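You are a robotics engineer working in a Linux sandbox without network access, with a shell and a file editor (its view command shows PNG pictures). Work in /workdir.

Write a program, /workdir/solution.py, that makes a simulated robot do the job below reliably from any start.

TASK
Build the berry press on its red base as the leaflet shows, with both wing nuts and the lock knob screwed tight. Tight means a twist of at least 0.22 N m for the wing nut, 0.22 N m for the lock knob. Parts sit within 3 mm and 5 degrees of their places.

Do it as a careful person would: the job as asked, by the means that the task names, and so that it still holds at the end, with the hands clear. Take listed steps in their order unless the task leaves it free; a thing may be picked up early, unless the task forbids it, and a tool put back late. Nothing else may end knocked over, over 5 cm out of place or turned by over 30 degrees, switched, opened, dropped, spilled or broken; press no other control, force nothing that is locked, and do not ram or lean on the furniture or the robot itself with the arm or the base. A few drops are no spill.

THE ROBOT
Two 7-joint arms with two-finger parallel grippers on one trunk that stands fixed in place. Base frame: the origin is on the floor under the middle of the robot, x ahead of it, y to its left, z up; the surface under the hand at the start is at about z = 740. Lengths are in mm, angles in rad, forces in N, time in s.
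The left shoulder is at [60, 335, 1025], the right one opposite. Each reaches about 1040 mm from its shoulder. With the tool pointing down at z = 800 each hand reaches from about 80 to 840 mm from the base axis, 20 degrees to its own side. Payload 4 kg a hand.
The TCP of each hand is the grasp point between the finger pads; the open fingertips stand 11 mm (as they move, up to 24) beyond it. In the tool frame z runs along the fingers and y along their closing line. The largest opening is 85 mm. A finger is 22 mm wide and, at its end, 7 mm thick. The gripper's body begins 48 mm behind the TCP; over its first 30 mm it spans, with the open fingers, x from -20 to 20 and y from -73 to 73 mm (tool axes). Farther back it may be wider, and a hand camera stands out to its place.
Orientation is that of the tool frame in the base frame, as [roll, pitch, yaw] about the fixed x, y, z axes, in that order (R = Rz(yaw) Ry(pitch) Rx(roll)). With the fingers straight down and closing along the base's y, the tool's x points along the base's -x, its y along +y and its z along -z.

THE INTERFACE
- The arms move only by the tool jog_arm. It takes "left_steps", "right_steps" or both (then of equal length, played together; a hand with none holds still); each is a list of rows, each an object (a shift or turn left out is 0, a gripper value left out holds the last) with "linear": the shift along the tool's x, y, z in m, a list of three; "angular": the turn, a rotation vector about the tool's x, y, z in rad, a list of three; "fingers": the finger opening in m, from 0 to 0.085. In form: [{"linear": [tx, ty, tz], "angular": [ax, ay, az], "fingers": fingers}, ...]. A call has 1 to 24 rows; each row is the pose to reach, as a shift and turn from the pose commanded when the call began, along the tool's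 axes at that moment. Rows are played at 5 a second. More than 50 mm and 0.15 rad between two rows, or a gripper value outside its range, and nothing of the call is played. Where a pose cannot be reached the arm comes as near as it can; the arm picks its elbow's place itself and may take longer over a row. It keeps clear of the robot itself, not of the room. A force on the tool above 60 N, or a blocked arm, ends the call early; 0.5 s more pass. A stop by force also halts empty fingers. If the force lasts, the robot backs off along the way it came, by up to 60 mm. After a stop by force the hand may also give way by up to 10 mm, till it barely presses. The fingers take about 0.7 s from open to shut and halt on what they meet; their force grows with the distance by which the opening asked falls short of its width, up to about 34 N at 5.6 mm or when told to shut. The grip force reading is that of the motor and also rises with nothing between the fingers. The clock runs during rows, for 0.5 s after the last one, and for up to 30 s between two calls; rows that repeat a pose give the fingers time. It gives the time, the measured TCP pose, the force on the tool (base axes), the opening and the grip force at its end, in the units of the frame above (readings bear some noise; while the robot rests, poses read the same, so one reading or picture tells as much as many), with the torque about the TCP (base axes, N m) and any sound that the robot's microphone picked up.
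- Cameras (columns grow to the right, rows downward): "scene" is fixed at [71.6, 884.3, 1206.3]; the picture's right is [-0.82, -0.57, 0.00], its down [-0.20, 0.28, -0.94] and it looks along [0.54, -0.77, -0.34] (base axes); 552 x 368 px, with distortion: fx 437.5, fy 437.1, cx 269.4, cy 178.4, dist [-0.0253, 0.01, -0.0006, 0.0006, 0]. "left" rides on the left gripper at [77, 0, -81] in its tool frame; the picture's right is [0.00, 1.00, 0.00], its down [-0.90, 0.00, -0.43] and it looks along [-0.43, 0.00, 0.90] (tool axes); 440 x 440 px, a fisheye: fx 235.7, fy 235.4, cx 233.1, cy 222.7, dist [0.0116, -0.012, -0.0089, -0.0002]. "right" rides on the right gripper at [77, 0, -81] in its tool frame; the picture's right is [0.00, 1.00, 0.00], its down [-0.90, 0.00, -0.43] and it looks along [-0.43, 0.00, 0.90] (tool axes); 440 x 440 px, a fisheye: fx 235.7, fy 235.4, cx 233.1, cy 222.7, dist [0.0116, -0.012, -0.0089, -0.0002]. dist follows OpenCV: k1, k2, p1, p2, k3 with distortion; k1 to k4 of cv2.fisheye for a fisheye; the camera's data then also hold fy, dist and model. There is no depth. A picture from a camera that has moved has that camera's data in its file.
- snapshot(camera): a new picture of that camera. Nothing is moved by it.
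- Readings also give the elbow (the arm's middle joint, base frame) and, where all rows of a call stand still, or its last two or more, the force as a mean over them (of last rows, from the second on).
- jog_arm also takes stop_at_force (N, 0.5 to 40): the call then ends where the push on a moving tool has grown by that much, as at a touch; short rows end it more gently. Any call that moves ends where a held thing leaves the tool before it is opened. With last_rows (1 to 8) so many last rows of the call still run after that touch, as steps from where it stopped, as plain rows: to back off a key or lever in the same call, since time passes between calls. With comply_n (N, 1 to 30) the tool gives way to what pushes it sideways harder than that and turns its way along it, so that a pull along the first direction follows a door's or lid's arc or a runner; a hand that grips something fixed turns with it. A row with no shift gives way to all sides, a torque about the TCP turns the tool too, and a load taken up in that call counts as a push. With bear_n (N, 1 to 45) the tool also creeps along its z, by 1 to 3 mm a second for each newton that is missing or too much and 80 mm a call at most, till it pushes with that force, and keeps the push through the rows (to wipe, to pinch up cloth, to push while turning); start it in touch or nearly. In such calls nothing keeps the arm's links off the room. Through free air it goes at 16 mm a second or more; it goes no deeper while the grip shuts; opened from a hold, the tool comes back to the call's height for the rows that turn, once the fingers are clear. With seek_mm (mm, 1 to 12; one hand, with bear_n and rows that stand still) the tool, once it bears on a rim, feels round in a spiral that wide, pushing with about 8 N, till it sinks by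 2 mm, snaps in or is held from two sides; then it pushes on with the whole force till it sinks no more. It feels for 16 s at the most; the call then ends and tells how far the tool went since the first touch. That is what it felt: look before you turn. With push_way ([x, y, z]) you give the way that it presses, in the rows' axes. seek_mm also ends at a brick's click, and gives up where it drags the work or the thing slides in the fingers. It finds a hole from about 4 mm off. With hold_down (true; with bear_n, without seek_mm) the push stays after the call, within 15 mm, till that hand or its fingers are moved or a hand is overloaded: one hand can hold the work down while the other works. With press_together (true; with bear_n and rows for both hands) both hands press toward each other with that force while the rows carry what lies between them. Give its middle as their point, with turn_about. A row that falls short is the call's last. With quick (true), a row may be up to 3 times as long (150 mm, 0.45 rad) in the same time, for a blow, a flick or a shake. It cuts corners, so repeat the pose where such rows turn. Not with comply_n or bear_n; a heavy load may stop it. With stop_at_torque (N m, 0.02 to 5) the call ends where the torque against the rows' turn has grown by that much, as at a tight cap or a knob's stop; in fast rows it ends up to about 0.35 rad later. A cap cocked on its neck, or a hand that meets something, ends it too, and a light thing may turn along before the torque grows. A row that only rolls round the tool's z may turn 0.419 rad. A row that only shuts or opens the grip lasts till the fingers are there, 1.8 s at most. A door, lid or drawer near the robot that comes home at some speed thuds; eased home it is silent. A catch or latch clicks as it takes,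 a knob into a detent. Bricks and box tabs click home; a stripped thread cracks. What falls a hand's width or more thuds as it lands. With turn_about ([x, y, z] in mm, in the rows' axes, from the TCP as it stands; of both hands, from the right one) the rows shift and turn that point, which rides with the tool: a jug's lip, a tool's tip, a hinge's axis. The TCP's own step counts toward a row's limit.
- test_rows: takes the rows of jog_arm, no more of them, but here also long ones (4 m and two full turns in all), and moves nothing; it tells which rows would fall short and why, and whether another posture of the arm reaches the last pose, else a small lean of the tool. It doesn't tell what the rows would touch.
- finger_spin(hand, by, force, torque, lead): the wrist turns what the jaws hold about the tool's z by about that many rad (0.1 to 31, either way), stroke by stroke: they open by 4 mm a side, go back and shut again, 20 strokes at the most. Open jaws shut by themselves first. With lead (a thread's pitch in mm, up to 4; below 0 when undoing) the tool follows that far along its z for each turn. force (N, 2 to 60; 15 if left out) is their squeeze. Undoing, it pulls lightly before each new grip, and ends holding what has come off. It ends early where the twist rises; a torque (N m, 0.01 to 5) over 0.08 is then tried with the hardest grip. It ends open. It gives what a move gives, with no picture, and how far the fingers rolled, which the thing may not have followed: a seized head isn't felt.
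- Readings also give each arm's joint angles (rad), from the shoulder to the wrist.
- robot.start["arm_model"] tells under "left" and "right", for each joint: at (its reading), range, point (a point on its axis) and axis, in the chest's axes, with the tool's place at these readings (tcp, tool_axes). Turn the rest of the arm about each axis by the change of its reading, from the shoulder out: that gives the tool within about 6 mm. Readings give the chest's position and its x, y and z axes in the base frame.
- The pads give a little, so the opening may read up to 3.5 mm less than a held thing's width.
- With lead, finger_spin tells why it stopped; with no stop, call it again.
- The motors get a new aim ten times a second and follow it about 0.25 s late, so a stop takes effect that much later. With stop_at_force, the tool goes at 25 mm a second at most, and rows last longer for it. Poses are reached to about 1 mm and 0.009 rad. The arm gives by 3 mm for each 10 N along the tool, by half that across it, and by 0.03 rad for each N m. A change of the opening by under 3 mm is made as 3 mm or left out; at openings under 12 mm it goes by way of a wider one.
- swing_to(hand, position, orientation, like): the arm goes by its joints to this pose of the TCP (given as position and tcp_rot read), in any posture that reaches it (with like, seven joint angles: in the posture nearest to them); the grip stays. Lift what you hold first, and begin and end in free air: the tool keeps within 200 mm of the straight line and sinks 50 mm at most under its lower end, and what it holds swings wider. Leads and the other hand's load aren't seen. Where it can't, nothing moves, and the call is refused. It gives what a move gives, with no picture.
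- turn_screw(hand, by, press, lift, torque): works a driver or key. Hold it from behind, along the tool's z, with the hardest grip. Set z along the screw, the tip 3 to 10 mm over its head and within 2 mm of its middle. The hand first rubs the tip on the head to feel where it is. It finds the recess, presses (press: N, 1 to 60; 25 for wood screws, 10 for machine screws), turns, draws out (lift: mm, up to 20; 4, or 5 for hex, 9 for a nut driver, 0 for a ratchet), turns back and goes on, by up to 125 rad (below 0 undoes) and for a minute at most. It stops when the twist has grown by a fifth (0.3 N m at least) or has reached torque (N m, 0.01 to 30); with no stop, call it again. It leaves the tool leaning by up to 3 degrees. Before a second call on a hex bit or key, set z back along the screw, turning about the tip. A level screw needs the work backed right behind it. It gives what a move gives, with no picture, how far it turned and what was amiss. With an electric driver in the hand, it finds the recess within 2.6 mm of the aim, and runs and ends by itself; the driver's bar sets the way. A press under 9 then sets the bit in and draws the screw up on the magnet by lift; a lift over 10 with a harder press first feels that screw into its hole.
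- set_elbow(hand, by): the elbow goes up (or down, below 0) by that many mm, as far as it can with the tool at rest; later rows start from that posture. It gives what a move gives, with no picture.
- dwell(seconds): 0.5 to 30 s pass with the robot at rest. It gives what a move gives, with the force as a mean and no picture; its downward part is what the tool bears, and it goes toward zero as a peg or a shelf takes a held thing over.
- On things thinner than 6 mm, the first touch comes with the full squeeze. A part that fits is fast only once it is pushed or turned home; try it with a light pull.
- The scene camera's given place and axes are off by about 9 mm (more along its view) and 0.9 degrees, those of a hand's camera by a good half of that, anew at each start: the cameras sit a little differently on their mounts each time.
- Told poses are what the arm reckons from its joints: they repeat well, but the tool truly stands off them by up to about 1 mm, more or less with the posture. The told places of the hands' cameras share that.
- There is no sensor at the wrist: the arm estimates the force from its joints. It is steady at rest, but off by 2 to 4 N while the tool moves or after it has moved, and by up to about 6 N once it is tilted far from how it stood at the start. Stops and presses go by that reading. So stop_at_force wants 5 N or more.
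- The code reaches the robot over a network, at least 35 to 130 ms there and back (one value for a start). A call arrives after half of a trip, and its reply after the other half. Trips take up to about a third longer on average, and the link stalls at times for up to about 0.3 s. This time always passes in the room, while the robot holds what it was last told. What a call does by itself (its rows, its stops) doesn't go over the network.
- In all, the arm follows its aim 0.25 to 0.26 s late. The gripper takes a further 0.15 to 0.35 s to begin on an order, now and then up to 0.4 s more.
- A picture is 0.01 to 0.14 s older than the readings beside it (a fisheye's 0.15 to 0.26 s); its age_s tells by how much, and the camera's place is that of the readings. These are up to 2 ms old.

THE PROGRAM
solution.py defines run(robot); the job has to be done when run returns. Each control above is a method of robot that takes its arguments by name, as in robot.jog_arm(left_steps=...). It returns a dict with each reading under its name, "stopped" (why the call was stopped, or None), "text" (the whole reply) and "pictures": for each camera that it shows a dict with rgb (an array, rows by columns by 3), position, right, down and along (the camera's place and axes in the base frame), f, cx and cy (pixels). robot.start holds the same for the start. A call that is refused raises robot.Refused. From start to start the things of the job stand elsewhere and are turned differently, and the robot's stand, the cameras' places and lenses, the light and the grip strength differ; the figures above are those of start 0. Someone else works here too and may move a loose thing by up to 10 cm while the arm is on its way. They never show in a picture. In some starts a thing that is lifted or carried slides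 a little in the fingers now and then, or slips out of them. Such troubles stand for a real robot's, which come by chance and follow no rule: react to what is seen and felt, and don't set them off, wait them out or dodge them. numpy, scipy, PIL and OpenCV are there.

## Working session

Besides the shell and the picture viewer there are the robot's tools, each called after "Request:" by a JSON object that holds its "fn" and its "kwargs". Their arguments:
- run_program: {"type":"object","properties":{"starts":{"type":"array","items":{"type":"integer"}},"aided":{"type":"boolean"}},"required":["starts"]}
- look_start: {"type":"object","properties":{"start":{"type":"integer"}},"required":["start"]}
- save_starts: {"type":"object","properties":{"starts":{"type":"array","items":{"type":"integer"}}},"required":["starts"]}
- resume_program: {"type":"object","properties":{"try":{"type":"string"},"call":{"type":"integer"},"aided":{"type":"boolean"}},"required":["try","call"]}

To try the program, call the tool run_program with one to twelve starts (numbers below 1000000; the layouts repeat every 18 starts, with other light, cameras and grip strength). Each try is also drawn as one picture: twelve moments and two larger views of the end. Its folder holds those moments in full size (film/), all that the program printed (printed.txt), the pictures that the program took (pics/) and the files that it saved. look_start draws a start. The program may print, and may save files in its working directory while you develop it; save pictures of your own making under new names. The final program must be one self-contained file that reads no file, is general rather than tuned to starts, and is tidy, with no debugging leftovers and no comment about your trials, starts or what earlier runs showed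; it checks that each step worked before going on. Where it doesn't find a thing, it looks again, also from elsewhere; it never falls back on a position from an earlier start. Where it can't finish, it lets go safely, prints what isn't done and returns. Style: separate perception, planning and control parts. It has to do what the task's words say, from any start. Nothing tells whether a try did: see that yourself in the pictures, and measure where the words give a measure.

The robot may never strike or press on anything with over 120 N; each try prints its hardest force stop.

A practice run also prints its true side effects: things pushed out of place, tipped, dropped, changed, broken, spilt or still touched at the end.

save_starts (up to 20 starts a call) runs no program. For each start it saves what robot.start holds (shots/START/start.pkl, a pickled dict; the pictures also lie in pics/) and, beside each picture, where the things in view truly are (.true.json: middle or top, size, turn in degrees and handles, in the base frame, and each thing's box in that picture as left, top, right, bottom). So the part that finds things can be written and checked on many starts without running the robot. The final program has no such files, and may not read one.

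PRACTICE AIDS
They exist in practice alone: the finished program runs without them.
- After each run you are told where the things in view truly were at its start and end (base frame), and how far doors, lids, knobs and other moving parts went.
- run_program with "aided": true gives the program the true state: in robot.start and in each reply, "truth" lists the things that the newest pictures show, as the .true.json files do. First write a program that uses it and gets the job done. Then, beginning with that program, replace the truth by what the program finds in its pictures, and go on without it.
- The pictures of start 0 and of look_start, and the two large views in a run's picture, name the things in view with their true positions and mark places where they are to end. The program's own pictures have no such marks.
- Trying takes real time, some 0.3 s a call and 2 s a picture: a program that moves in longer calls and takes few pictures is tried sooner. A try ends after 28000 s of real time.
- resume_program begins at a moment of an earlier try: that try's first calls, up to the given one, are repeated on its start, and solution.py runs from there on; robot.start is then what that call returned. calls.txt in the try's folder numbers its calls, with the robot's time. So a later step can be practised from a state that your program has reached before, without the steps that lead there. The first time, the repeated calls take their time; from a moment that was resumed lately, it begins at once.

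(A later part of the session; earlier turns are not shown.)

```bash
cd /workdir; cat src/c_perception.py
```

```text
# ======================================================================================
# Perception: cameras, edge fits of the models, and the search for things on the table
# ======================================================================================

CAMERA = pose([77, 0, -81], np.array([[0, -0.90266, -0.43035], [1, 0, 0], [0, -0.43035, 0.90266]]))
TABLE_COLOUR = np.array([180.0, 150.0, 110.0])
TO_CHANNELS = np.array([[1, 1, 1], [3, -3, 0], [0, 3, -3]], np.float32).T / 3
# Outline of the open gripper as its own camera sees it: ends of straight pieces, tool frame.
GRIPPER_OUTLINE = np.reshape([
    8.98, -48.67, 9.74, 8.61, -44.75, 9.78, 3.08, -43.3, 12.18, -9.84, -43.47, 12.43,
    -13.01, -43.48, 6.42, -12.99, -43.43, -23.51, 9.33, -44.89, 3.1, 9.29, -44.91, -0.3,
    5.07, -57.07, -3.06, 5.46, -56.9, -22.69, 5.55, -66.94, -32.54, 5.6, -62.05, -30.77,
    10.42, -74.77, -42.83, 10.76, -72.39, -58.59, 10.6, -71.14, -34.5, 10.65, -69.44, -34.16,
    15.65, -39.83, -55.76, 15.79, -31.72, -65.22, -13.4, -62.26, -44.49, -13.51, -59.91, -63.26,
    6.24, -22.41, -53.11, 6.42, -20.51, -51.61, 6.26, -19.08, -50.66, 6.1, -16.32, -49.43,
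    8.55, -13.67, -48.18, 8.63, -7.7, -48.24, 8.64, -4.81, -49.1, 8.74, -0.34, -50.33], (-1, 2, 3))
OUTLINE_BIAS = pose([0.85, 0, 0], Y * -0.0015)


def told_pose(picture):
    u, _, vt = np.linalg.svd(np.column_stack([picture['right'], picture['down'], picture['along']]))
    return pose(picture['position'], u @ vt)


def tint_of(name, channels):
    """How well (0..1) colours, given as brightness, red - green and green - blue, suit a tint."""
    light = channels[..., 0]
    red, yellow = channels[..., 1] / (light + 12), channels[..., 2] / (light + 12)
    if name == 'red':
        return ramp(red - 1.5 * yellow, 0.0, 0.3)
    if name == 'oak':
        return ramp(red, 0.08, 0.16) * ramp(yellow - 0.4 * red, 0, 0.05) * ramp(yellow - red, 0.3, 0.2)
    if name == 'brass':
        return ramp(yellow, 0.42, 0.6)
    if name == 'black':
        return ramp(light, 115, 80) * ramp(np.maximum(red, yellow), 0.2, 0.1)
    return ramp(light, 60, 90) * ramp(np.maximum(red, yellow), 0.21, 0.13)


class View:
    """A picture with its camera's pose and the grippers that may stand in the way."""

    def __init__(self, picture, camera, grippers=()):
        self.camera, self.eye, self.grippers = camera, camera[:3, 3], grippers
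        self.focal = np.array([picture['f'], picture['fy']])
        self.centre = np.array([picture['cx'], picture['cy']])
        self.dist, self.fisheye = np.array(picture['dist'], float), picture['model'] == 'fisheye'
        self.rgb = picture['rgb']
        self.gain = np.ones(3)

    @property
    def channels(self):
        return cv2.transform(self.rgb.astype(np.float32), (TO_CHANNELS.T * self.gain).astype(np.float32))

    def project(self, points):
        p = (points - self.eye) @ self.camera[:3, :3]
        k = self.dist
        if self.fisheye:
            off = np.hypot(p[..., 0], p[..., 1]) + 1e-9
            angle = np.arctan2(off, p[..., 2])
            a2 = np.minimum(angle, 1.2) ** 2
            scale = angle * (1 + a2 * (k[0] + a2 * (k[1] + a2 * (k[2] + a2 * k[3])))) / off
        else:
            depth = np.maximum(p[..., 2], 1e-3)
            r2 = np.minimum((p[..., 0] ** 2 + p[..., 1] ** 2) / depth ** 2, 2)
            scale = (1 + r2 * (k[0] + r2 * k[1])) / depth
        return p[..., :2] * scale[..., None] * self.focal + self.centre

    def in_frame(self, pixels):
        u, v = pixels[..., 0], pixels[..., 1]
        inside = (u > 3) & (v > 3) & (u < self.rgb.shape[1] - 4) & (v < self.rgb.shape[0] - 4)
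        return inside & (np.hypot(u - self.centre[0], v - self.centre[1]) < 236) if self.fisheye else inside

    def sees(self, points, others=()):
        """Which points are in the picture and hidden by no gripper and none of the other things."""
        seen = self.in_frame(self.project(points))
        for width, T in self.grippers:
            if seen.any():
                back = inverse(T)
                seen[seen] = ~gripper_shape(width).hides(carry(back, points[seen]), carry(back, self.eye), -0.7)
        for other in others:
            seen[seen] = ~other.hides(points[seen], self.eye)
        return seen

    @staticmethod
    def sample(image, pixels, how=cv2.INTER_LINEAR):
        flat = pixels.astype(np.float32).reshape(len(pixels), -1, 2)
        return cv2.remap(image, flat, None, how).reshape(pixels.shape[:-1] + image.shape[2:])

    def colours(self, pixels, how=cv2.INTER_LINEAR):
        return (self.sample(self.rgb, pixels, how) * self.gain).astype(np.float32) @ TO_CHANNELS

    def balance(self, table):
        """Scale the colours so that the bare table top looks the same in every picture."""
        top = carry(table, lattice(np.arange(-330, 331, 15), np.arange(-540, 541, 15), [0]))
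        top = top[norm(top - self.eye) < 600]
        top = top[self.sees(top)]
        if len(top) > 30:
            rgb = self.sample(self.rgb, self.project(top)).astype(float) + 1
            warm = rgb[(rgb[:, 0] > 1.15 * rgb[:, 2]) & (rgb[:, 1] > 0.7 * rgb[:, 0])]
            if len(warm) > 20:
                self.gain = TABLE_COLOUR / np.median(warm[warm[:, 1] >= np.percentile(warm[:, 1], 30)], axis=0)

    def edges_near(self, points, tangents, reach):
        """Edges across the given lines: the lines' normals, and offsets (px) and weights of edges."""
        pixels = self.project(points)
        along = unit(self.project(points + 0.05 * tangents) - pixels)
        normal = along[:, ::-1] * [1, -1]
        steps = np.arange(-reach - 1.5, reach + 1.51, 0.5)
        spots = pixels[:, None, None] + normal[:, None, None] * steps[:, None, None] \
            + along[:, None, None] * np.array([-1.2, 0, 1.2])[:, None]
        profile = self.colours(spots, cv2.INTER_CUBIC).mean(2)
        slope = norm(profile[:, 3:] - profile[:, :-3]) / np.sqrt((profile[:, 3:, 0] + profile[:, :-3, 0] + 30) / 110)
        before, here, after = slope[:, :-2], slope[:, 1:-1], slope[:, 2:]
        peak = (here >= before) & (here > after)
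        offset = steps[2:-3] + 0.25 + 0.25 * peak * (before - after) / np.minimum(before - 2 * here + after, -1e-6)
        return normal, offset, peak * here ** 2 / (here ** 2 + 64)

    def slopes(self, points, normal):
        """How far (px) each point moves along its normal for each mm that it is shifted."""
        pixels = self.project(points)
        return np.column_stack([((self.project(points + 0.01 * axis) - pixels) * normal).sum(1) for axis in (X, Y, Z)]) * 100


def settle_on_edges(jacobian, offsets, weights, width, prior, pull):
    """The step that lays lines on the edges near them, and the certainty of that step."""
    step = np.zeros(len(prior))
    for _ in range(6):
        near = weights * np.exp(-0.5 * ((offsets - (jacobian @ step)[:, None]) / width) ** 2)
        found = near.sum(1)
        target = (near * offsets).sum(1) / (found + 1e-9)
        weighted = jacobian.T * (found / (found + 0.15) / width ** 2)
        certainty = weighted @ jacobian + prior
        step = np.linalg.solve(certainty, weighted @ target + prior @ pull)
    return step, certainty


def calibrate_mount(pictures):
    """The camera's pose on its hand, from the outline of the open gripper in its pictures."""
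    grey = np.sort([p['rgb'].mean(2, dtype=np.float32) for p in pictures], axis=0)[len(pictures) // 2:].mean(0)
    picture = dict(pictures[0], rgb=np.dstack([grey] * 3))
    pieces = np.vstack([GRIPPER_OUTLINE, GRIPPER_OUTLINE * [1, -1, 1]])
    run = pieces[:, 1] - pieces[:, 0]
    points = np.vstack([pieces[:, 0] + share * run for share in (0.1, 0.5, 0.9)])
    tangents = np.tile(unit(run), (3, 1))

    def view(error):
        return View(picture, CAMERA @ pose(error[:3], error[3:] / 300))

    error, random = np.zeros(6), np.random.RandomState(0)
    normal = view(error).edges_near(points, tangents, 1)[0]
    slope = np.dstack([cv2.Sobel(cv2.GaussianBlur(grey, (0, 0), 1.3), cv2.CV_32F, *d) for d in ((1, 0), (0, 1))])
    for spread in (1, 0.4, 0.15):
        tries = error + random.randn(1200, 6) * [5, 5, 5, 3, 3, 3] * spread
        found = View.sample(slope, np.array([view(e).project(points) for e in tries]))
        error = tries[np.sqrt(abs((found * normal).sum(2))).sum(1).argmax()]
    for width in (2, 1.5, 1, 0.7, 0.6):
        pixels = view(error).project(points)
        normal, offsets, weights = view(error).edges_near(points, tangents, np.ceil(3 * width))
        weights[(pixels[:, 1] > 434) | (norm(pixels - view(error).centre) > 244)] = 0
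        jacobian = np.column_stack([((view(error + 1e-3 * e).project(points) - pixels) * normal).sum(1) * 1e3
                                    for e in np.eye(6)])
        error = error + settle_on_edges(jacobian, offsets, weights, width, np.eye(6) / 25, -error)[0]
    return view(error).camera @ OUTLINE_BIAS


def camera_pose(picture, tool, mount):
    """The camera's pose; both told orientations are rounded, so their mean is used."""
    return pose(tool[:3, 3], blend(tool, told_pose(picture) @ inverse(CAMERA), 0.5)[:3, :3]) @ mount


class Thing:
    """A thing of some kind at a pose, with the evidence for it."""

    def __init__(self, kind, T):
        self.kind, self.pose = kind, T
        self.support = self.colour = self.shown = 0.0
        self.views = []

    @property
    def middle(self):
        return carry(self.pose, self.kind.middle)

    @property
    def score(self):
        return self.support * (0.3 + 0.7 * self.colour) * min(1, 0.6 + self.shown)

    def hides(self, points, eye):
        hidden = np.zeros(len(points), bool)
        ray = points - eye
        share = np.clip(ray @ (self.middle - eye) / (ray ** 2).sum(1), 0, 1)
        near = norm(eye + share[:, None] * ray - self.middle) < self.kind.radius
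        if near.any():
            back = inverse(self.pose)
            hidden[near] = self.kind.shape.hides(carry(back, points[near]), carry(back, eye))
        return hidden

    def gap(self, points, radii=0.0, cap=1.0):
        """Free room between balls and the thing, at most `cap`."""
        gaps = np.full(len(points), float(cap))
        radii = np.broadcast_to(radii, len(points))
        away = points - self.middle
        near = np.nonzero(np.einsum('ij,ij->i', away, away) < (self.kind.radius + radii + cap) ** 2)[0]
        if len(near):
            gaps[near] = self.kind.shape.gap(carry(inverse(self.pose), points[near]), radii[near], cap)
        return gaps

    def lines_in(self, view, others):
        """The thing's lines that the view shows, in the thing's frame."""
        eye = carry(inverse(self.pose), view.eye)
        points, tangents = self.kind.shape.outline(eye)
        keep = (norm(np.cross(tangents, unit(points - eye))) > 0.25) & ~self.kind.shape.hides(points, eye)
        whole = keep.sum()
        keep[keep] = view.sees(carry(self.pose, points[keep]), others)
        return points[keep], tangents[keep], keep.sum() / max(whole, 1)

    def fit(self, views, spread, others=(), widths=(2.5, 1.5, 1, 0.7), axes=np.eye(3)):
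        """Lay the model on the edges in the views. `spread`: how far the pose may be off,
        in mm along and rad about the axes."""
        first, middle = self.pose, self.middle
        both = np.kron(np.eye(2), axes)
        prior = both @ np.diag(1 / np.square(spread)) @ both.T
        for turn, width in enumerate(widths):
            if turn in (0, len(widths) - 2):
                shown = [(view, *self.lines_in(view, others)[:2]) for view in views]
            rows = []
            for view, points, tangents in shown:
                if len(points) > 2:
                    points = carry(self.pose, points)
                    normal, *edges = view.edges_near(points, tangents @ self.pose[:3, :3].T, np.ceil(3 * width))
                    slopes = view.slopes(points, normal)
                    rows.append((np.hstack([slopes, np.cross(points - self.middle, slopes)]), *edges))
            if not rows:
                break
            pull = np.r_[middle - self.middle, turn_between(self.pose, first)]
            step, certainty = settle_on_edges(*(np.vstack(part) for part in zip(*rows)), width, prior, pull)
            self.pose = shifted(turned(self.pose, step[3:], self.middle), step[:3])
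            self.doubt = np.sqrt(np.diag(np.linalg.inv(certainty)))
        return self.judge(views, others)

    def judge(self, views, others=()):
        """Measure how much of the model lies on edges, and how well the colour suits."""
        support, colour, self.shown = [], [], 0.0
        for view in views:
            points, tangents, share = self.lines_in(view, others)
            if len(points) < 3:
                continue
            self.shown += share / len(views)
            _, offsets, weights = view.edges_near(carry(self.pose, points), tangents @ self.pose[:3, :3].T, 2)
            support.append((weights * np.exp(-0.5 * (offsets / 0.8) ** 2)).max(1))
            core = carry(self.pose, self.kind.core)
            core = core[view.sees(core, others)]
            if len(core) and self.kind.tint:
                colour.append(tint_of(self.kind.tint, view.colours(view.project(core))))
        self.support = np.concatenate(support).mean() if support else 0.0
        self.colour = np.concatenate(colour).mean() if colour else float(self.kind.tint is None)
        return self


class Flat:
    """A view cast on the table top, in cells of a window: colours, edge directions, their weight,
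    and the height up to which known things cover each cell."""

    def __init__(self, view, window, cell, low, high, table, known):
        self.eye, self.low, self.cell = carry(inverse(window), view.eye) / cell, low, cell
        x, y = np.meshgrid(np.arange(low[0], high[0]), np.arange(low[1], high[1]))
        points = carry(window, np.dstack([x, y, 0 * x]) * cell)
        blurred = cv2.GaussianBlur(view.channels, (0, 0), max(0.4 * view.focal[0] / self.eye[2], 0.4))
        self.colours = view.sample(blurred, view.project(points))
        coarse = points[::4, ::4]
        seen = view.sees(coarse.reshape(-1, 3)).reshape(coarse.shape[:2])
        seen = ndimage.binary_erosion(seen).repeat(4, 0).repeat(4, 1)[:len(x), :len(x.T)]
        self.weight = (seen * (self.eye[2] * cell / norm(points - view.eye)) ** 3).astype(np.float32)
        dx, dy = (cv2.Sobel(self.colours, cv2.CV_32F, *d, scale=1 / 8) for d in ((1, 0), (0, 1)))
        xx, yy, xy = (dx * dx).sum(2), (dy * dy).sum(2), (dx * dy).sum(2)
        on_table = (abs(carry(inverse(table.pose), points)[..., :2]) < TABLE_HALF).all(2)
        strength = (0.4 + 0.6 * on_table.astype(np.float32)) / (xx + yy + 0.15 * (self.colours[..., 0] + 15))
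        self.cover = np.zeros(x.shape, np.float32)
        solids = []
        for thing in [table, *known]:
            T = inverse(window) @ thing.pose
            spots, tangents, _ = thing.lines_in(view, ())
            cv2.polylines(strength, self.cast(carry(T, spots[:, None] + tangents[:, None] * [[-5], [5]])), False, 0, 2)
< truncated lines 286-350 >
...height)[0])
        guesses = []
        for rest in rests:
            points, angles = top_lines(kind, rest)
            core = carry(rest, kind.core)
            best = np.full(tuple(2 * self.reach[::-1] + 1), -1, np.float32)
            best_yaw = np.zeros_like(best)
            for yaw in yaws_of(kind, rest, 1.6 * self.cell):
                spin, score = pose(turn=Z * yaw), np.zeros_like(best)
                for k, (point, angle) in enumerate(zip(carry(spin, points).tolist(), angles + 2 * yaw)):
                    cos, sin, shown = self.edges(point[2])
                    self.add(score, cos, point, np.cos(angle) / len(points))
                    self.add(score, sin, point, np.sin(angle) / len(points))
                    if k % 3 == 0:
                        self.add(score, shown, point, -0.6 / len(points))
                for point in carry(spin, core).tolist() if tints else ():
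                    self.add(score, tint_at(6 * round(point[2] / 6 + 0.4)), point, 0.6 / len(core))
                best_yaw[score > best] = yaw
                np.maximum(best, score, best)
            rows, columns = np.nonzero(best == cv2.dilate(best, np.ones((int(16 / self.cell) | 1,) * 2)))
            for rank, k in enumerate(np.argsort(-best[rows, columns])[:count]):
                at = (np.array([columns[k], rows[k]]) - self.reach) * self.cell
                T = self.window @ pose([*at, 0], Z * best_yaw[rows[k], columns[k]]) @ rest
                guesses.append((best[rows[k], columns[k]] + 0.2 * (rank == 0 and any(rest is r for r in kind.rests)), T))
        return [T for _, T in sorted(guesses, key=lambda guess: -guess[0])]


def top_lines(kind, rest, most=56):
    """Level lines of a lying thing that show from above: points and doubled angles of their normals."""
    shape = kind.shape.moved(rest)
    points, tangents = shape.outline(np.array([1.0, 2.0, 3000.0]))
    shown = np.mean([~shape.hides(points, eye) for eye in circle(150, 400, 6, 0.3)], axis=0)
    keep = np.nonzero((shown > 0.7) & (abs(tangents[:, 2]) < 0.6))[0]
    keep = np.random.RandomState(0).permutation(keep)[:most]
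    return points[keep], 2 * np.arctan2(tangents[keep, 1], tangents[keep, 0]) + np.pi


def yaws_of(kind, rest, step):
    """The turns on the table that look different, `step` mm apart at the thing's far end."""
    if kind.round and abs(rest[2, 2]) > 0.99:
        return [0.0]
    twice = any(np.allclose(HALF_TURN @ rest, rest @ twin, atol=0.1) for twin in kind.twins)
    span = np.pi if twice else 2 * np.pi
    far = min(norm(carry(rest, kind.corners)[:, :2]).max(), 90)
    return np.linspace(0, span, int(span * far / step) + 1, endpoint=False)


LEVEL = np.array([5, 5, 0.3, 0.005, 0.005, 0.1])
FLAT = np.array([5, 5, 0.002, 1e-5, 1e-5, 0.1])
LOOSE = np.array([5, 5, 6, 0.2, 0.2, 0.1])


def nearest_views(views, point, most=5):
    """The nearest views that have the point in their frame."""
    views = [view for view in views if view.in_frame(view.project(point))]
    return sorted(views, key=lambda view: norm(view.eye - point))[:most]


def clashes(thing, others):
    """Whether the thing would stand inside the table or one of the others."""
    skin = carry(thing.pose, thing.kind.skin)
    if skin[:, 2].min() < TABLE_Z - 5:
        return True
    for other in others:
        if norm(other.middle - thing.middle) < other.kind.radius + thing.kind.radius:
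            inner = (other.gap(np.vstack([skin, carry(thing.pose, thing.kind.core)])) < -3).sum()
            inner += (thing.gap(carry(other.pose, np.vstack([other.kind.skin, other.kind.core]))) < -3).sum()
            if inner > 3 or norm(other.middle - thing.middle) < 10 and other.kind is thing.kind:
                return True
    return False


def best_fit(kind, T, views, others, widths=(2.5, 1.5, 1, 0.7)):
    """Fit a guess, level as it is unless it clearly fits better when let loose."""
    thing = Thing(kind, T)
    views = nearest_views(views, thing.middle)
    thing.fit(views, LEVEL, others, widths)
    if kind.leans and len(views) > 1 and thing.score > 0.2:
        loose = Thing(kind, T).fit(views, LOOSE, others, widths[:1] + widths)
        if loose.score > thing.score + 0.02:
            thing = loose
    if kind is BASE and thing.score > 0.3:
        turns = [Thing(kind, thing.pose @ pose(turn=Z * k * np.pi / 4)).judge(views, others) for k in range(8)]
        thing = max(turns, key=lambda t: t.score).fit(views, LEVEL, others, widths[1:])
    thing.views = views
    return thing


def shake(thing, others, rounds):
    """Try to better a doubtful fit from disturbed poses."""
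    random = np.random.RandomState(1)
    for _ in range(rounds):
        T = shifted(turned(thing.pose, random.randn(3) * 0.12, thing.middle), random.randn(3) * 4)
        other = Thing(thing.kind, T).fit(thing.views, LOOSE, others)
        if other.score > thing.score + 0.005 and not clashes(other, others):
            other.views, thing = thing.views, other
    return thing


def plausible(kind, T, table, others):
    """Whether a guess has its weight over the table and is not for the most part inside another thing."""
    core = carry(T, kind.core)
    on_table = (abs(carry(inverse(table.pose), core.mean(0))[:2]) < TABLE_HALF).all()
    return on_table and not any((other.gap(core) < 0).mean() > 0.3 for other in others)


def least_score(kind):
    """The score from which a fit is believed; wood grain and wooden holders are easily taken for staves."""
    return 0.42 if kind is STAVE else 0.3


def find_things(views, window, half, cell, wanted, table, known):
    """Search a window of the table for so many things of each kind as `wanted` says."""
    found = []
    for least, leaning in ((0.56, False), (0.52, True), (0, True)):
        missing = {kind: count - sum(t.kind is kind for t in found) for kind, count in wanted.items()}
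        if not any(missing.values()):
            break
        evidence = Evidence(views, window, half, cell, table, known + found)
        fits = []
        for kind, count in missing.items():
            if count:
                guesses = evidence.search(kind, kind.rests + leaning * kind.leans, count + 3)
                guesses = [T for T in guesses if plausible(kind, T, table, known + found)]
                fits += [best_fit(kind, T, views, known + found) for T in guesses[:count + 1 + len(kind.rests) + 4 * leaning]]
        for thing in sorted(fits, key=lambda t: -t.score):
            if missing[thing.kind] and thing.shown > 0.1 and plausible(thing.kind, thing.pose, table, known + found):
                if leaning and thing.kind.leans and 0.35 < thing.score < 0.62 and len(thing.views) > 1:
                    thing = shake(thing, known + found, 6)
                if thing.score > max(least, least_score(thing.kind)) and not clashes(thing, known + found):
                    found.append(thing)
                    missing[thing.kind] -= 1
    return found


def find_leaflet(views, table):
    evidence = Evidence(views, table.pose, TABLE_HALF - [100, 250], 5.0, table, border=270)
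    fits = [Thing(LEAFLET, T).fit(views, LEVEL * [4, 4, 9, 4, 4, 1], widths=(6, 4, 3, 2, 1))
            for T in evidence.search(LEAFLET, LEAFLET.rests, 5)]
    return max(fits, key=lambda thing: thing.score)


def guess_table(pictures):
    """The table's rough pose, from where the pictures show light wood and the red strips at its ends."""
    cell = 8.0
    x, y = np.meshgrid(np.arange(-500, 1500, cell), np.arange(-1500, 1500, cell))
    plane = np.dstack([x, y, 0 * x + TABLE_Z])
    votes = 0
    for picture in pictures:
        view = View(picture, told_pose(picture))
        hue, depth, light = cv2.split(cv2.cvtColor(cv2.GaussianBlur(view.rgb, (0, 0), 0.8), cv2.COLOR_RGB2HSV))
        warm = (hue > 11) & (hue < 28) & (depth > 43) & (light > 40)
        masks = np.dstack([warm & (light > 0.72 * np.percentile(light[warm], 92)),
                           ((hue < 7) | (hue > 167)) & (depth > 63), light > 0]) & (light > 45)[..., None]
        if view.fisheye:
            masks[290:] = False
        ahead = (plane - view.eye) @ view.camera[:3, 2:3] > 0
        votes = votes + view.sample(masks.astype(np.float32), view.project(plane)) * ahead
    wood, red, seen = cv2.split(votes)
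    wood, red = (2 * wood - seen + red) / np.maximum(seen, 1), red / np.maximum(seen, 1)
    around = np.dstack(np.meshgrid(*[np.arange(-800, 801, cell)] * 2))

    def best_place(yaw):
        deep, wide = abs(around @ heading(yaw)[:2]), abs(around @ heading(yaw + np.pi / 2)[:2])
        top = (deep < 350) & (wide < 600)
        strips = top & (wide > 555)
        expected = 1.0 * (top & ~strips) - 0.7 * ((deep < 290) & (wide < 495)) - ((deep < 410) & (wide < 660) & ~top)
        score = sum(cv2.filter2D(image, -1, kernel.astype(np.float32), borderType=cv2.BORDER_CONSTANT)
                    for image, kernel in ((wood, expected), (red, 4 * strips)))
        return score.max(), yaw, plane.reshape(-1, 3)[score.argmax()].tolist()

    yaw = max(map(best_place, np.radians(np.arange(-88, 90, 4))))[1]
    _, yaw, at = max(map(best_place, yaw + np.radians(np.arange(-3, 3.1, 0.5))))
    return Thing(TABLE, pose(at, Z * yaw))


CLOSE_WIDTHS = (4, 2.5, 1.5, 1, 0.7)


def level_poses(thing):
    """The poses in which a thing can rest on the bare table where it is, and how far off each is (mm)."""
    kind = thing.kind
    for rest, twin in itertools.product(kind.rests, kind.twins):
        up = thing.pose[:3, :3] @ (rest @ twin)[2, :3]
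        T = turned(thing.pose, unit(np.cross(up, Z)) * np.arccos(np.clip(up[2], -1, 1)), thing.middle)
        T = shifted(T, Z * (TABLE_Z - carry(T, kind.corners)[:, 2].min()))
        if abs(T[2, :3] @ (rest @ twin)[2, :3]) > 0.99:
            yield T, norm(carry(T, kind.corners) - carry(thing.pose, kind.corners)).max()


def laid_level(thing):
    return min(level_poses(thing), key=lambda pair: pair[1])


def settle(thing, others):
    """Lay a thing level, unless it shows clearly that it leans on something."""
    T, off = laid_level(thing)
    if off < 2.5 or not thing.kind.leans:
        thing.pose = T if thing.kind is not LEAFLET else thing.pose
    elif off < 12 and thing.views:
        level = Thing(thing.kind, T).fit(thing.views, FLAT, others)
        propped = any(other.gap(carry(thing.pose, thing.kind.skin), 0, 3).min() < 3 for other in others)
        if level.score > thing.judge(thing.views, others).score - (0.01 if propped else 0.08) and not clashes(level, others):
            thing.pose = laid_level(level)[0]


def refit(thing, views, others):
    """A fresh fit of a thing in closer views; it keeps its tilt and height if it lies level, unless it has clearly rolled."""
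    fresh = Thing(thing.kind, thing.pose).fit(views, FLAT, others, CLOSE_WIDTHS)
    rolled = [Thing(NUT, T).fit(views, FLAT, others, CLOSE_WIDTHS) for T, off in level_poses(thing) if thing.kind is NUT and 3 < off < 20]
    fresh = max([fit for fit in rolled if fit.support > fresh.support + 0.03] or [fresh], key=lambda fit: fit.support)
    fresh.views = views + thing.views[:3]
    if laid_level(thing)[1] > 0.5:
        both = Thing(thing.kind, thing.pose).fit(fresh.views, LOOSE, others, CLOSE_WIDTHS).judge(views, others)
        if both.score > fresh.score - 0.03:
            both.views, fresh = fresh.views, both
    return fresh


def fit_standing(kind, T, views, others):
    """Fit a part of the press that was last known at T, but may have been nudged along the table."""
    best = Thing(kind, T).fit(views, [2, 2, 0.6, 0.002, 0.002, 0.01], others, CLOSE_WIDTHS[1:])
    if best.support < 0.5 and best.shown > 0.12:
        fits = [Thing(kind, shifted(T, by)).fit(views, LEVEL, others, CLOSE_WIDTHS) for by in (*circle(6, 0, 4), *circle(14, 0, 8))]
        best = max([fit for fit in fits if fit.support > max(best.support + 0.12, 0.5)] or [best], key=lambda fit: fit.support)
    return best


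def most_likely(kind, T, views, others, steady, loose, guesses, axes=np.eye(3), pinch=None):
    """Fit a thing that ought to be at T, give or take `steady`. Another pose has to fit clearly better,
    the more so the farther it takes the thing from where it is pinched."""
    best = Thing(kind, T).fit(views, steady, others, CLOSE_WIDTHS[2:], axes)
    needed = best.support + 0.08
    for guess in [T, *guesses]:
        if best.support < 0.72:
            other = Thing(kind, guess).fit(views, loose, others, CLOSE_WIDTHS, axes)
            slid = 0 if pinch is None else norm(carry(other.pose @ inverse(T), pinch) - pinch)
            merit = other.support - 0.012 * max(slid - 5, 0)
            if merit > needed and other.shown > 0.3:
                best, needed = other, merit + 0.02
    best.views = views
    return best


def fit_in_hand(kind, T, tool, pinch, view, others, doubt):
    """Fit a held thing that was last known at T; it may have slid, or swung about the pinched spot.
    The knob's tilt does not show from above, and its weight has no lever."""
    steady = doubt * np.array([1, 0.6, 1, 0.008, 0.008, 0.008])
    loose = np.array([3, 0.6, 3, 0.03, 0.1, 0.03]) * np.repeat([1, {KNOB: 0.05, NUT: 3}.get(kind, 1)], 3)
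    swings = (0,) if kind is KNOB else (0, 0.15, -0.15, 0.35, -0.35, 0.6, -0.6)
    guesses = [shifted(turned(T, swing * tool[:3, 1], pinch), -Z * slide) for swing in swings for slide in (0, 6)]
    return most_likely(kind, T, [view], others, steady, loose, guesses[1:], tool[:3, :3], pinch)


def fit_on_seat(kind, T, views, others):
    """Fit a part that ought to sit at T, but may have stuck higher up or aslant."""
    middle, spin = carry(T, kind.middle), 0.25 if kind is NUT else 0.02
    guesses = [shifted(T, Z * up) for up in (4, 8, 13, 19)]
    guesses += [shifted(turned(T, 0.12 * axis, middle), Z * 0.1 * kind.radius) for axis in (T[:3, 0], -T[:3, 0], T[:3, 1], -T[:3, 1])]
    guesses += [T @ pose(turn=Z * k * np.pi / 8) for k in range(1, 8) if kind is NUT]
    return most_likely(kind, T, views, others, [1, 1, 0.8, 0.008, 0.008, spin], [3, 3, 4, 0.08, 0.08, spin + 0.1], guesses)


def fit_on_thread(kind, T, sink, views, others):
    """Fit a nut or knob that was put on at T, however far it has been screwed down since."""
    guesses = [shifted(T, -Z * sink * share) @ pose(turn=Z * k * np.pi / 8) for k in range(1 if kind.round else 8) for share in (0, 0.5, 1)]
    fits = [Thing(kind, guess).fit(views, [1, 1, 2, 0.008, 0.008, 0.2], others, CLOSE_WIDTHS[1:]) for guess in guesses]
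    return max(fits, key=lambda fit: fit.score)


def misfit(kind, T, wanted):
    """How far a part at T is from its seat, as a share of what counts as seated. The seat holds it
    sideways once it is down, so its height tells most."""
    turn = turn_between(wanted, T) * [1, 1, not (kind.round or kind is NUT)]
    return max(norm((carry(T, kind.middle) - carry(wanted, kind.middle)) / [5.5, 5.5, 2.8]), norm(turn) / 0.07)
```

```bash
cd /workdir; cat src/f_job.py
```

```text
# ======================================================================================
# Control: taking parts up, putting them in, and screwing them tight
# ======================================================================================

NUT_TWIST, KNOB_TWIST = 0.35, 0.24
LEAST_TURNS, MOST_TURNS = 4.5, 10


class Stuck(Exception):
    """The job cannot go on."""


class Fitter:
    """The hands' skills. Each checks its outcome and raises Mishap where that is not as it should be."""

    def __init__(self, robot):
        self.crew = Crew(robot)
        self.room, self.arms = self.crew.room, self.crew.arms
        self.lookout = Lookout(self.crew)
        self.fitted = self.lookout.fixed
        self.tight, self.turns, self.lost_at = [], collections.Counter(), None

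    def the(self, kind):
        return next((thing for thing in self.room.things if thing.kind is kind), None)

    def free_seats(self, kind):
        """The free seats for a kind of part, and a cost that has the far ones filled first."""
        seats = seats_of(kind, self.the(SEATS[kind].on))
        taken = [thing.pose[:3, 3] for thing in self.fitted if thing.kind is kind]
        seats = np.array([seat for seat in seats if all(norm(seat[:2, 3] - at[:2]) > 20 for at in taken)])
        return seats, (norm(seats[:, :2, 3]).max() - norm(seats[:, :2, 3])) / 200

    def lose(self, thing):
        self.room.things = self.room.without(thing)
        self.lost_at = thing.middle

    def confirm(self, arm, thing):
        """Fit a thing anew from where the hand is; tells how it has to be moved to match."""
        fresh = refit(thing, [arm.look()], self.room.without(thing))
        if fresh.score < 0.28:
            self.lose(thing)
            self.lookout.doubted.append(thing)
            raise Mishap(f'the {thing.kind.name} is not where it was')
        change = fresh.pose @ inverse(thing.pose)
        thing.pose, thing.views = fresh.pose, fresh.views
        return change

    def approach(self, way, closed):
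        """Bring the fingers round or behind a thing, as it is seen from close by."""
        arm, thing = way.arm, way.thing
        end = shifted(way.tool, way.slide)
        self.crew.travel(arm, backed(way.tool, STAND_OFF), way.posture, [way.tool, end, shifted(end, LIFT * Z)], way.opening)
        self.room.failures.append(way.tool)
        change = self.confirm(arm, thing)
        self.room.failures.pop()
        tool = shifted(way.tool, carry(change, thing.middle) - thing.middle) if thing.kind.round or not closed else change @ way.tool
        if self.room.hand_gap(np.array([tool, tool]), [way.width, way.opening], [thing]).min() < -0.5:
            raise Mishap(f'the {thing.kind.name} needs another grasp')
        arm.go(backed(tool, 45))
        arm.go(backed(tool, 6), stop_at_force=12) and arm.go(tool, 3, stop_at_force=12)
        self.lose(thing)
        if norm((arm.pose - tool)[:3, 3]) > 3:
            self.room.failures.append(way.tool)
            raise Mishap(f'something is in the way at the {thing.kind.name}')
        return tool

    def shove(self, way):
        """Push a thing along the table, and find it again."""
        arm = way.arm
        self.approach(way, False)
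        self.room.shoved_from.append(way.thing.middle)
        arm.go(shifted(arm.pose, way.slide), 10, stop_at_force=14)
        arm.go(shifted(arm.pose, 6 * Z - 6 * unit(way.slide)), 8)
        self.room.failures.append(way.tool)
        self.lost_at = carry(way.end, way.thing.kind.middle)
        self.recover()

    def fetch(self, pick):
        """Take a thing up and see how it lies in the hand."""
        arm, thing = pick.arm, pick.thing
        level = laid_level(thing)[1] < 0.5
        tool, sink = self.approach(pick, True), Z * 0
        if thing.kind is NUT and abs(thing.pose[2, 0]) > 0.2:  # one of its wings lies on the table
            sink = Z * (TABLE_Z - 0.7 - carry(tool, lattice([-11, 11], [0], [fingertip(pick.width)]))[:, 2].min())
            arm.go(shifted(tool, sink))
        arm.grip(0)
        if abs(arm.width - pick.width) > 3.5:
            self.room.failures.append(pick.tool)
            arm.grip(pick.opening)
            raise Mishap(f'the grasp of the {thing.kind.name} failed')
        arm.load = Load(thing.kind, inverse(shifted(pick.tool, sink)) @ pick.body, pick.width, pick.opening)
        free = shifted(arm.pose, pick.slide + 3 * Z)
        path = stepped([arm.pose, shifted(arm.pose, 3 * Z), free, shifted(free, 12 * Z)], 5, TURN)
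        if not (arm.play(path, stop_at_force=25) and arm.go(shifted(free, LIFT * Z), 25)):
            arm.rest(1)
            if arm.holds:
                self.room.failures.append(pick.tool)
                arm.grip(pick.opening)
                arm.load = None
            raise Mishap(f'the {thing.kind.name} did not come up')
        self.check_load(arm, arm.look(), 1.2 if level else 2.5)
        self.lost_at = None

    def check_load(self, arm, view, doubt=0.4):
        """Measure how the held thing lies in the hand."""
        load = arm.load
        if not arm.holds:
            raise Mishap(f'the {load.kind.name} has slipped out')
        pinch = carry(arm.pose, Z * (fingertip(load.width) - 7))
        thing = fit_in_hand(load.kind, arm.carried.pose, arm.pose, pinch, view, self.room.things, doubt)
        if thing.support > 0.3:
            load.held = inverse(arm.pose) @ thing.pose

    def release(self, arm):
        """Let go, and draw the hand back; gives the thing as it was left."""
        thing, opening = arm.carried, arm.load.opening
        arm.load = None
        arm.grip(opening)
        self.room.things.append(thing)
        arm.go(backed(arm.pose, 24), 8, stop_at_force=15)
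        arm.go(backed(arm.pose, STAND_OFF - 24))
        return thing

    def set_down(self, arm):
        """Put the held thing on a free spot of the table."""
        load = arm.load
        for drop in (0, 5, 15):
            places, costs, rise = self.room.spots(load.kind, self.the(BASE).middle, drop)
            ways = self.room.ways(load.kind, places, costs, load.grasp, rise, [arm])
            if ways:
                break
        else:
            raise Mishap(f'there is no place for the {load.kind.name}')
        way = ways[0]
        self.crew.travel(arm, shifted(way.tool, 25 * Z), way.posture, [way.tool, backed(way.tool, STAND_OFF)])
        self.check_load(arm, arm.look())
        tool = way.body @ inverse(load.held)
        arm.go(shifted(tool, 8 * Z), 15, stop_at_force=9) and arm.go(shifted(tool, -0.3 * Z), 1.5, stop_at_force=6)
        thing = self.release(arm)
        thing.pose = laid_level(Thing(thing.kind, way.body))[0]
        self.confirm(arm, thing)
        return thing

    def measure_press(self, arm, view, kind):
        """Fit anew the part of the press that this kind of part goes on; gives its pose as this arm now has it."""
        carrier = self.the(SEATS[kind].on)
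        others = self.room.without(carrier, kind is NUT and self.the(CROSSBAR)) + ([arm.carried] if arm.load else [])
        fresh = fit_standing(FRAME if kind is NUT else carrier.kind, carrier.pose, [view], others)
        if fresh.support < 0.35 and not self.fitted:
            self.set_down(arm)
            self.lose(carrier)
            raise Mishap('the base is not where it was')
        if fresh.support < 0.3:
            return carrier.pose
        level = aimed(np.r_[fresh.pose[:2, 3], carrier.pose[2, 3]], Z, fresh.pose[:3, 0])
        change = level @ inverse(carrier.pose)
        for thing in [self.the(BASE), *self.fitted]:
            thing.pose = change @ thing.pose
        return fresh.pose

    def deliver(self, arm):
        """Bring the held part to a seat and put it in; tells whether there was a way to."""
        load, kind = arm.load, arm.load.kind
        seat, carrier = SEATS[kind], self.the(SEATS[kind].on)
        places, costs, rise = seat.places(*self.free_seats(kind))
        ways = self.room.ways(kind, places, costs, load.grasp, rise, [arm])
        if not ways:
            return False
        way = ways[0]
        release = way.body[2, 3] - carrier.pose[2, 3] - seat.height
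        home = inverse(carrier.pose) @ shifted(way.body, -Z * release)
        hover = shifted(way.tool, Z * (seat.clear - release))
        self.crew.travel(arm, hover, way.posture, [way.tool, backed(way.tool, STAND_OFF)])
        if seat.clear > seat.entry + HOVER:
            self.check_load(arm, arm.look())
            arm.go(shifted(carrier.pose @ home, Z * (seat.entry + HOVER)) @ inverse(load.held), stop_at_force=9)
        if not any(self.insert(arm, home, release, radius) for radius in (4, 6, 8)):
            self.room.failures.append(way.tool)
            raise Mishap(f'the {kind.name} does not go in')
        thing = self.release(arm)
        thing.pose = carrier.pose @ home
        self.check_seated(arm, thing)
        self.fitted.append(thing)
        return True

    def insert(self, arm, home, release, radius):
        """One try at lowering the load into its seat, feeling round so far; it is lifted out again if that fails.
        Tells whether the hand is done with it: it is down, or it has slipped out and may have dropped in."""
        load, seat = arm.load, SEATS[arm.load.kind]
        view = arm.look()
        if not arm.holds:
            return True
        self.check_load(arm, view)
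        goal = self.measure_press(arm, view, load.kind) @ home

        def tool_at(height):
            return shifted(goal, Z * height) @ inverse(load.held)

        def height():
            return (arm.carried.pose - goal)[2, 3]

        arm.go(tool_at(seat.entry + 7), 8)
        if arm.go(tool_at(max(seat.entry - 6, release)), 2, stop_at_force=10) and height() > release + 1:
            arm.go(tool_at(release), 4, stop_at_force=10)
        if height() > release + 1.5 and arm.holds:
            arm.seek(radius)
        view = arm.look()
        if not arm.holds:
            return True
        self.check_load(arm, view)
        foot = carry(arm.carried.pose, load.kind.corners)
        foot = foot[foot[:, 2] < foot[:, 2].min() + 3.5].mean(0)
        if height() < release + 2 and (load.kind is not STAVE or norm((foot - goal[:3, 3])[:2]) < 6):
            return True
        arm.go(shifted(arm.pose, Z * (seat.entry + HOVER - height())), 10)
        return False

    def check_seated(self, arm, thing):
        """See that a part sits where it should, from more sides if the first look leaves a doubt."""
        views, others = [arm.look()], self.room.without(thing)
        for more in (2, 0):
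            fresh = fit_on_seat(thing.kind, thing.pose, views, others)
            if fresh.support > 0.42 and misfit(thing.kind, fresh.pose, thing.pose) < 1:
                return fresh
            views += self.lookout.around(thing.middle, 230, more, [thing])
        if fresh.support > 0.42:
            thing.pose, thing.views = fresh.pose, views
        else:
            self.lose(thing)
        raise Mishap(f'the {thing.kind.name} is not seated')

    def find_on_thread(self, arm, thing, top, doubt):
        """See how far a nut or knob is down from where it was put on. In doubt, it is lost if it does not show there."""
        views, others = [arm.look()], self.room.without(thing)
        for more in (2 * doubt, 0):
            fresh = fit_on_thread(thing.kind, top, TWISTS[thing.kind].sink, views, others)
            if fresh.score > 0.45 and norm((fresh.pose - top)[:2, 3]) < 6:
                thing.pose = aimed(np.r_[top[:2, 3], fresh.pose[2, 3]], Z, fresh.pose[:3, 0])
                return (top - thing.pose)[2, 3]
            views += self.lookout.around(thing.middle, 200, more, [thing])
        if doubt:
            self.fitted.remove(thing)
            self.lose(thing)
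            raise Mishap(f'the {thing.kind.name} is not on its stud')
        return 0

    def screw(self, thing):
        """Screw a nut or knob down its stud till it is tight, and see that it is down."""
        kind, twist, seat = thing.kind, TWISTS[thing.kind], SEATS[thing.kind]
        carrier = self.the(seat.on)
        top = inverse(carrier.pose) @ min(seats_of(kind, carrier), key=lambda T: norm((T - thing.pose)[:3, 3]))
        centre = top[:3, 3] + Z * (twist.centre - twist.sink)
        way = self.room.best_twist(thing, carry(carrier.pose, centre), twist)
        if way is None:
            self.room.failures.clear()
            raise Mishap(f'the {kind.name} is out of reach')
        arm, place = way.arm, inverse(carrier.pose) @ way.tool
        onward = twist.rehearsal(way.tool, carry(carrier.pose, centre))[:-1]
        self.crew.travel(arm, backed(way.tool, 45), way.posture, onward, twist.opening)
        view = arm.look()
        there = self.measure_press(arm, view, kind)
        if twist.fork:
            wings = fit_on_thread(kind, there @ top, twist.sink, [view], self.room.without(thing)).pose[:3, 0]
            strokes = self.fork_strokes(arm, there @ place, wings, twist)
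        else:
            strokes = self.grip_strokes(arm, there @ place, carry(there, centre), twist)
        tight = False
        for turns, tight in strokes:
            self.turns[thing] += turns
            if tight:
                break
        arm.go(backed(arm.pose, 45 + (arm.pose - there @ place)[:3, 3] @ arm.pose[:3, 2]), 15)
        doubt = not tight or self.turns[thing] < LEAST_TURNS
        down = self.find_on_thread(arm, thing, carrier.pose @ top, doubt)
        if not tight or doubt and down < twist.sink / 2:
            self.room.failures.append(way.tool)
            raise Mishap(f'the {kind.name} is not screwed home')
        self.tight.append(thing)

    def fork_strokes(self, arm, tool, wings, twist):
        """Run a wing nut down with the open fingers as a fork; yields each stroke's turns, and whether the nut is tight."""
        window, play = twist.window, 0.72

        def angle():
            return turn_between(tool, arm.pose) @ tool[:3, 2]

        wings = np.arctan2(wings @ tool[:3, 1], wings @ tool[:3, 0])
        for _ in range(2 * MOST_TURNS):
            start = (wings + window + 0.05) % np.pi - window - 0.05
            down = tool @ pose(turn=Z * start)
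            arm.roll(start - angle())
            arm.go(backed(down, 36), fingers=twist.opening)
            if not arm.go(down, 10, stop_at_force=12):
                return
            for _ in range(4):
                if angle() > window - 0.04 or arm.roll(window - angle(), 0.17, stop_at_torque=0.36):
                    break
                arm.go(tool @ pose(turn=Z * (angle() - 0.45)), fingers=twist.opening)
                if self.wrench(arm, twist.opening):
                    yield (angle() - start) / (2 * np.pi), True
                arm.go(tool @ pose(turn=Z * angle()), fingers=twist.opening)
            wings = angle() - play
            arm.go(tool @ pose(turn=Z * (angle() - 0.3)))
            arm.go(backed(arm.pose, 36))
            yield max(wings - start, 0) / (2 * np.pi), False

    @staticmethod
    def wrench(arm, opening):
        """Pinch a wing nut's hub and turn against its wings in small steps; tells whether it is tight.
        Its twist is the torque that goes when the fingers open."""
        arm.grip(0)
        moment, width = arm.moment[2], arm.width
        for _ in range(12):
            arm.jog([pose(turn=Z * 0.07)] * 2)
            if arm.moment[2] - moment > 1.7 * NUT_TWIST or arm.width > width + 2.5:
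                break
        loaded = arm.moment[2]
        arm.grip(opening + 9)
        return loaded - arm.moment[2] > NUT_TWIST

    @staticmethod
    def grip_strokes(arm, tool, centre, twist):
        """Turn the knob down till the pads slip on it; yields each stroke's turns, and whether the knob is tight.
        Its twist is the torque that goes when the fingers open."""
        stroke = [twist.turned(tool, centre, angle) for angle in np.linspace(-twist.window, twist.window, 16)]
        felt, at = [], arm.go(tool, 10, stop_at_force=12) and arm.play(stroke[7::-1])
        for _ in np.arange(0, MOST_TURNS, twist.window / np.pi) if at else ():
            arm.grip(0)
            gripped = abs(arm.width - grasps_of(KNOB).widths[0]) < 3.5 and arm.jog(inverse(stroke[0]) @ stroke[1:], stop_at_torque=1.2)
            loaded = arm.moment[2]
            arm.grip(twist.opening)
            felt = felt[-2:] + [loaded - arm.moment[2]]
            yield gripped * twist.window / np.pi, len(felt) == 3 and min(felt) > 0.6 * KNOB_TWIST and np.mean(felt) > KNOB_TWIST
            if not (gripped and arm.jog(inverse(stroke[-1]) @ stroke[-2::-1])):
                return
            if norm((arm.pose - stroke[0])[:3, 3]) > 1.5:
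                arm.go(stroke[0])

    def recover(self):
        """Bring the hands into free air after a mishap, and look for what was lost."""
        for arm in self.arms:
            if arm.load:
                arm.rest(1)
            if arm.load and not arm.holds:
                self.lost_at, arm.load = arm.carried.middle, None
            if not arm.parked and not arm.load and self.lost_at is not None and arm.pose[2, 3] < TABLE_Z + 150:
                arm.go(backed(arm.pose, 20), 8, stop_at_force=20) and arm.go(backed(arm.pose, 45))
        if self.lost_at is not None and not any(arm.load for arm in self.arms):
            spot, self.lost_at = self.lost_at, None
            self.lookout.search_near(spot)


# ======================================================================================
# The job
# ======================================================================================

MOVES_PER_PART, SEARCH_ROUNDS = 24, 3


class Job(Fitter):
    """Builds the press part by part, in the leaflet's order."""

    def __init__(self, robot):
        super().__init__(robot)
        self.handy = []

    def wanting(self, kind):
        """How many parts of a kind are not yet in place, or not yet tight."""
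        return STOCK[kind] - sum(thing.kind is kind for thing in (self.tight if kind in TWISTS else self.fitted))

    def loose(self, *kinds):
        """The loose parts of some kinds, the most urgent first."""
        return sorted((thing for thing in self.room.without(*self.fitted) if thing.kind in kinds), key=self.urgency, reverse=True)

    def urgency(self, thing):
        """Parts near the base and parts on top of others are best taken first."""
        top = carry(thing.pose, thing.kind.corners)[:, 2].max() - TABLE_Z
        return 4 * ramp(norm((thing.middle - self.the(BASE).pose[:3, 3])[:2]), 230, 140) + ramp(top, 14, 60)

    def choose(self, kind):
        """The best pick of a part of this kind: straight to a seat if that can be done, else to a free spot."""
        seats, costs = self.free_seats(kind)
        targets = [SEATS[kind].places(seats, costs), self.room.spots(kind, self.the(BASE).middle)]
        best = None
        for thing in self.loose(kind):
            bonus = self.urgency(thing)
            for direct, places in zip((True, False), targets):
                if best is None or best.cost + bonus > (3 if direct else 4.5):
                    pick = self.room.best_pick(thing, *places)
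                    if pick:
                        pick.direct = direct
                        pick.cost += -bonus if direct else 1.5 + 4 * (max((thing.pose @ twin)[2, 2] for twin in kind.twins) > 0.95) - min(places[1]) - bonus
                        best = pick if best is None or pick.cost < best.cost else best
        return best

    def clear_ground(self):
        """Move a part that the growing press would hem in; tells whether there was one to move."""
        hemmed = []
        for thing in self.loose(*PARTS):
            if thing not in self.handy:
                (hemmed if self.room.hemmed_in(thing, self.the(BASE)) else self.handy).append(thing)
        for thing in hemmed:
            pick = self.room.best_pick(thing, *self.room.spots(thing.kind, self.the(BASE).middle))
            if pick:
                self.fetch(pick)
                self.handy.append(self.set_down(pick.arm))
                return True
        return self.shove_one(hemmed)

    def shove_one(self, things):
        """Push one of the things to a better place; tells whether that could be done."""
        shove = next(filter(None, map(self.room.best_shove, things)), None)
        if shove:
            self.shove(shove)
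        return bool(shove)

    def search(self, kind):
        for _ in range(SEARCH_ROUNDS):
            wanted = self.lookout.missing[kind]
            self.lookout.search_everywhere(kind)
            if self.lookout.missing.get(kind, 0) < wanted or self.loose(kind):
                return
        raise Stuck(f'a {kind.name} is nowhere to be seen')

    def take(self, kind):
        """Take up a part of this kind; where none can be taken, push one, or look for them anew."""
        pick = self.choose(kind)
        if pick and pick.cost < 2 * HOPELESS:
            self.fetch(pick)
            if not pick.direct:
                self.set_down(pick.arm)
        elif not self.shove_one(self.loose(kind)):
            self.room.failures.clear()
            if kind in self.lookout.missing:
                self.search(kind)
            for thing in self.loose(kind)[:1]:
                self.lookout.search_near(thing.middle)

    def advance(self, kind, clearing):
        """Make one move toward having a part of this kind in place."""
        arm = next((arm for arm in self.arms if arm.load), None)
        slack = [thing for thing in self.fitted if thing.kind in TWISTS and thing not in self.tight]
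        if self.the(BASE) is None:
            self.search(BASE)
        elif arm:
            if arm.load.kind is not kind or not self.deliver(arm):
                self.set_down(arm)
        elif slack:
            self.screw(slack[0])
        elif not (clearing and self.clear_ground()):
            self.take(kind)

    def fit(self, kind):
        """Put one more part of a kind in its place."""
        wanting = self.wanting(kind)
        for move in range(MOVES_PER_PART):
            try:
                self.advance(kind, clearing=len(self.fitted) < 2 and move < 8)
            except Mishap:
                self.recover()
            if self.wanting(kind) < wanting:
                return
        raise Stuck(f'a {kind.name} could not be fitted')

    def build(self):
        self.lookout.first_survey()
        for kind in PARTS:
            while self.wanting(kind):
                self.fit(kind)

    def withdraw(self):
        """Put down what is still held, and bring the hands clear."""
        for arm in self.arms:
            for _ in range(4):
                try:
                    if arm.load:
                        self.set_down(arm)
                    self.crew.park(arm)
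                except Mishap:
                    self.recover()


def run(robot):
    cv2.setNumThreads(1)
    job = Job(robot)
    try:
        job.build()
    except Stuck as reason:
        print(f'Stopped: {reason}. Not done:', ', '.join(f'{job.wanting(kind)} x {kind.name}' for kind in PARTS if job.wanting(kind)))
    job.withdraw()
```

```bash
cd /workdir; sed -n 284,352p src/c_perception.py
```

```text
            spots, tangents, _ = thing.lines_in(view, ())
            cv2.polylines(strength, self.cast(carry(T, spots[:, None] + tangents[:, None] * [[-5], [5]])), False, 0, 2)
            solids += [carry(T, solid) for solid in thing.kind.shape.solids]
        for solid in sorted(solids, key=lambda solid: solid[:, 2].max()):
            cv2.fillConvexPoly(self.cover, cv2.convexHull(self.cast(solid)), solid[:, 2].max())
        self.edges = np.dstack([(xx - yy) * strength, 2 * xy * strength])

    def cast(self, points):
        points = points / self.cell
        scale = self.eye[2] / np.maximum(self.eye[2] - points[..., 2:], 0.2 * self.eye[2])
        return np.round(self.eye[:2] + (points[..., :2] - self.eye[:2]) * scale - self.low).astype(np.int32)

    def tint(self, name):
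        """How well each cell suits a tint; oak is told by being deeper in colour than the wood around it."""
        suits = tint_of(name, self.colours)
        if name == 'oak':
            depth = (self.colours[..., 1] + self.colours[..., 2]) / (self.colours[..., 0] + 12)
            around = cv2.blur(np.dstack([depth * suits, suits]) * self.weight[..., None], (int(90 / self.cell),) * 2)
            suits = suits * ramp(depth - around[..., 0] / (around[..., 1] + 1e-6), -0.01, 0.06)
        return suits[..., None]

    def lifted(self, image, height, size):
        """The weighted image, and its weight, as it lies on a level plane at this height."""
        weight = (self.weight * (self.cover < height + 4))[..., None]
        scale = self.eye[2] / max(self.eye[2] - height / self.cell, 1)
        origin = self.eye[:2] - (size // 2 + self.eye[:2]) * scale - self.low
        return cv2.warpAffine(np.dstack([image * weight, weight]), np.c_[np.eye(2) * scale, origin], tuple(size),
                              flags=cv2.INTER_LINEAR | cv2.WARP_INVERSE_MAP)


class Evidence:
    """Edges and colours from several views, laid together on level planes over a window."""

    def __init__(self, views, window, half, cell, table, known=(), border=130):
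        self.window, self.cell = window, cell
        self.reach, self.border = np.round(np.array(half) / cell).astype(int), int(border / cell)
        self.flats, self.layers = [], {}
        edge = self.reach + self.border
        for view in views:
            eye = carry(inverse(window), view.eye) / cell
            low = np.maximum(np.minimum(-edge, -1.5 * edge - 0.5 * eye[:2]), eye[:2] - 2 * eye[2])
            high = np.minimum(np.maximum(edge, 1.5 * edge - 0.5 * eye[:2]), eye[:2] + 2 * eye[2])
            if (high - low).min() > 10:
                self.flats.append(Flat(view, window, cell, low, high, table, known))

    def gather(self, images, height):
        """The mean of the views' images at a height over the table, and how well that is seen."""
        size = 2 * (self.reach + self.border) + 1
        total = sum(flat.lifted(image, height, size) for flat, image in zip(self.flats, images))
        return cv2.split(total / (total[..., -1:] + 0.1))

    def edges(self, height):
        height = 3 * round(height / 3)
        if height not in self.layers:
            self.layers[height] = self.gather([flat.edges for flat in self.flats], height)
        return self.layers[height]

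    def add(self, total, layer, offset, share):
        x, y = round(offset[0] / self.cell) + self.border, round(offset[1] / self.cell) + self.border
        cv2.scaleAdd(layer[y:y + total.shape[0], x:x + total.shape[1]], share, total, total)

    def search(self, kind, rests, count):
        """The best guesses for a thing of this kind that lies in one of the given ways."""
        if not self.flats:
            return []
        tints = kind.tint and [flat.tint(kind.tint) - 0.4 for flat in self.flats]
        tint_at = functools.lru_cache(None)(lambda height: self.gather(tints, height)[0])
        guesses = []
        for rest in rests:
```

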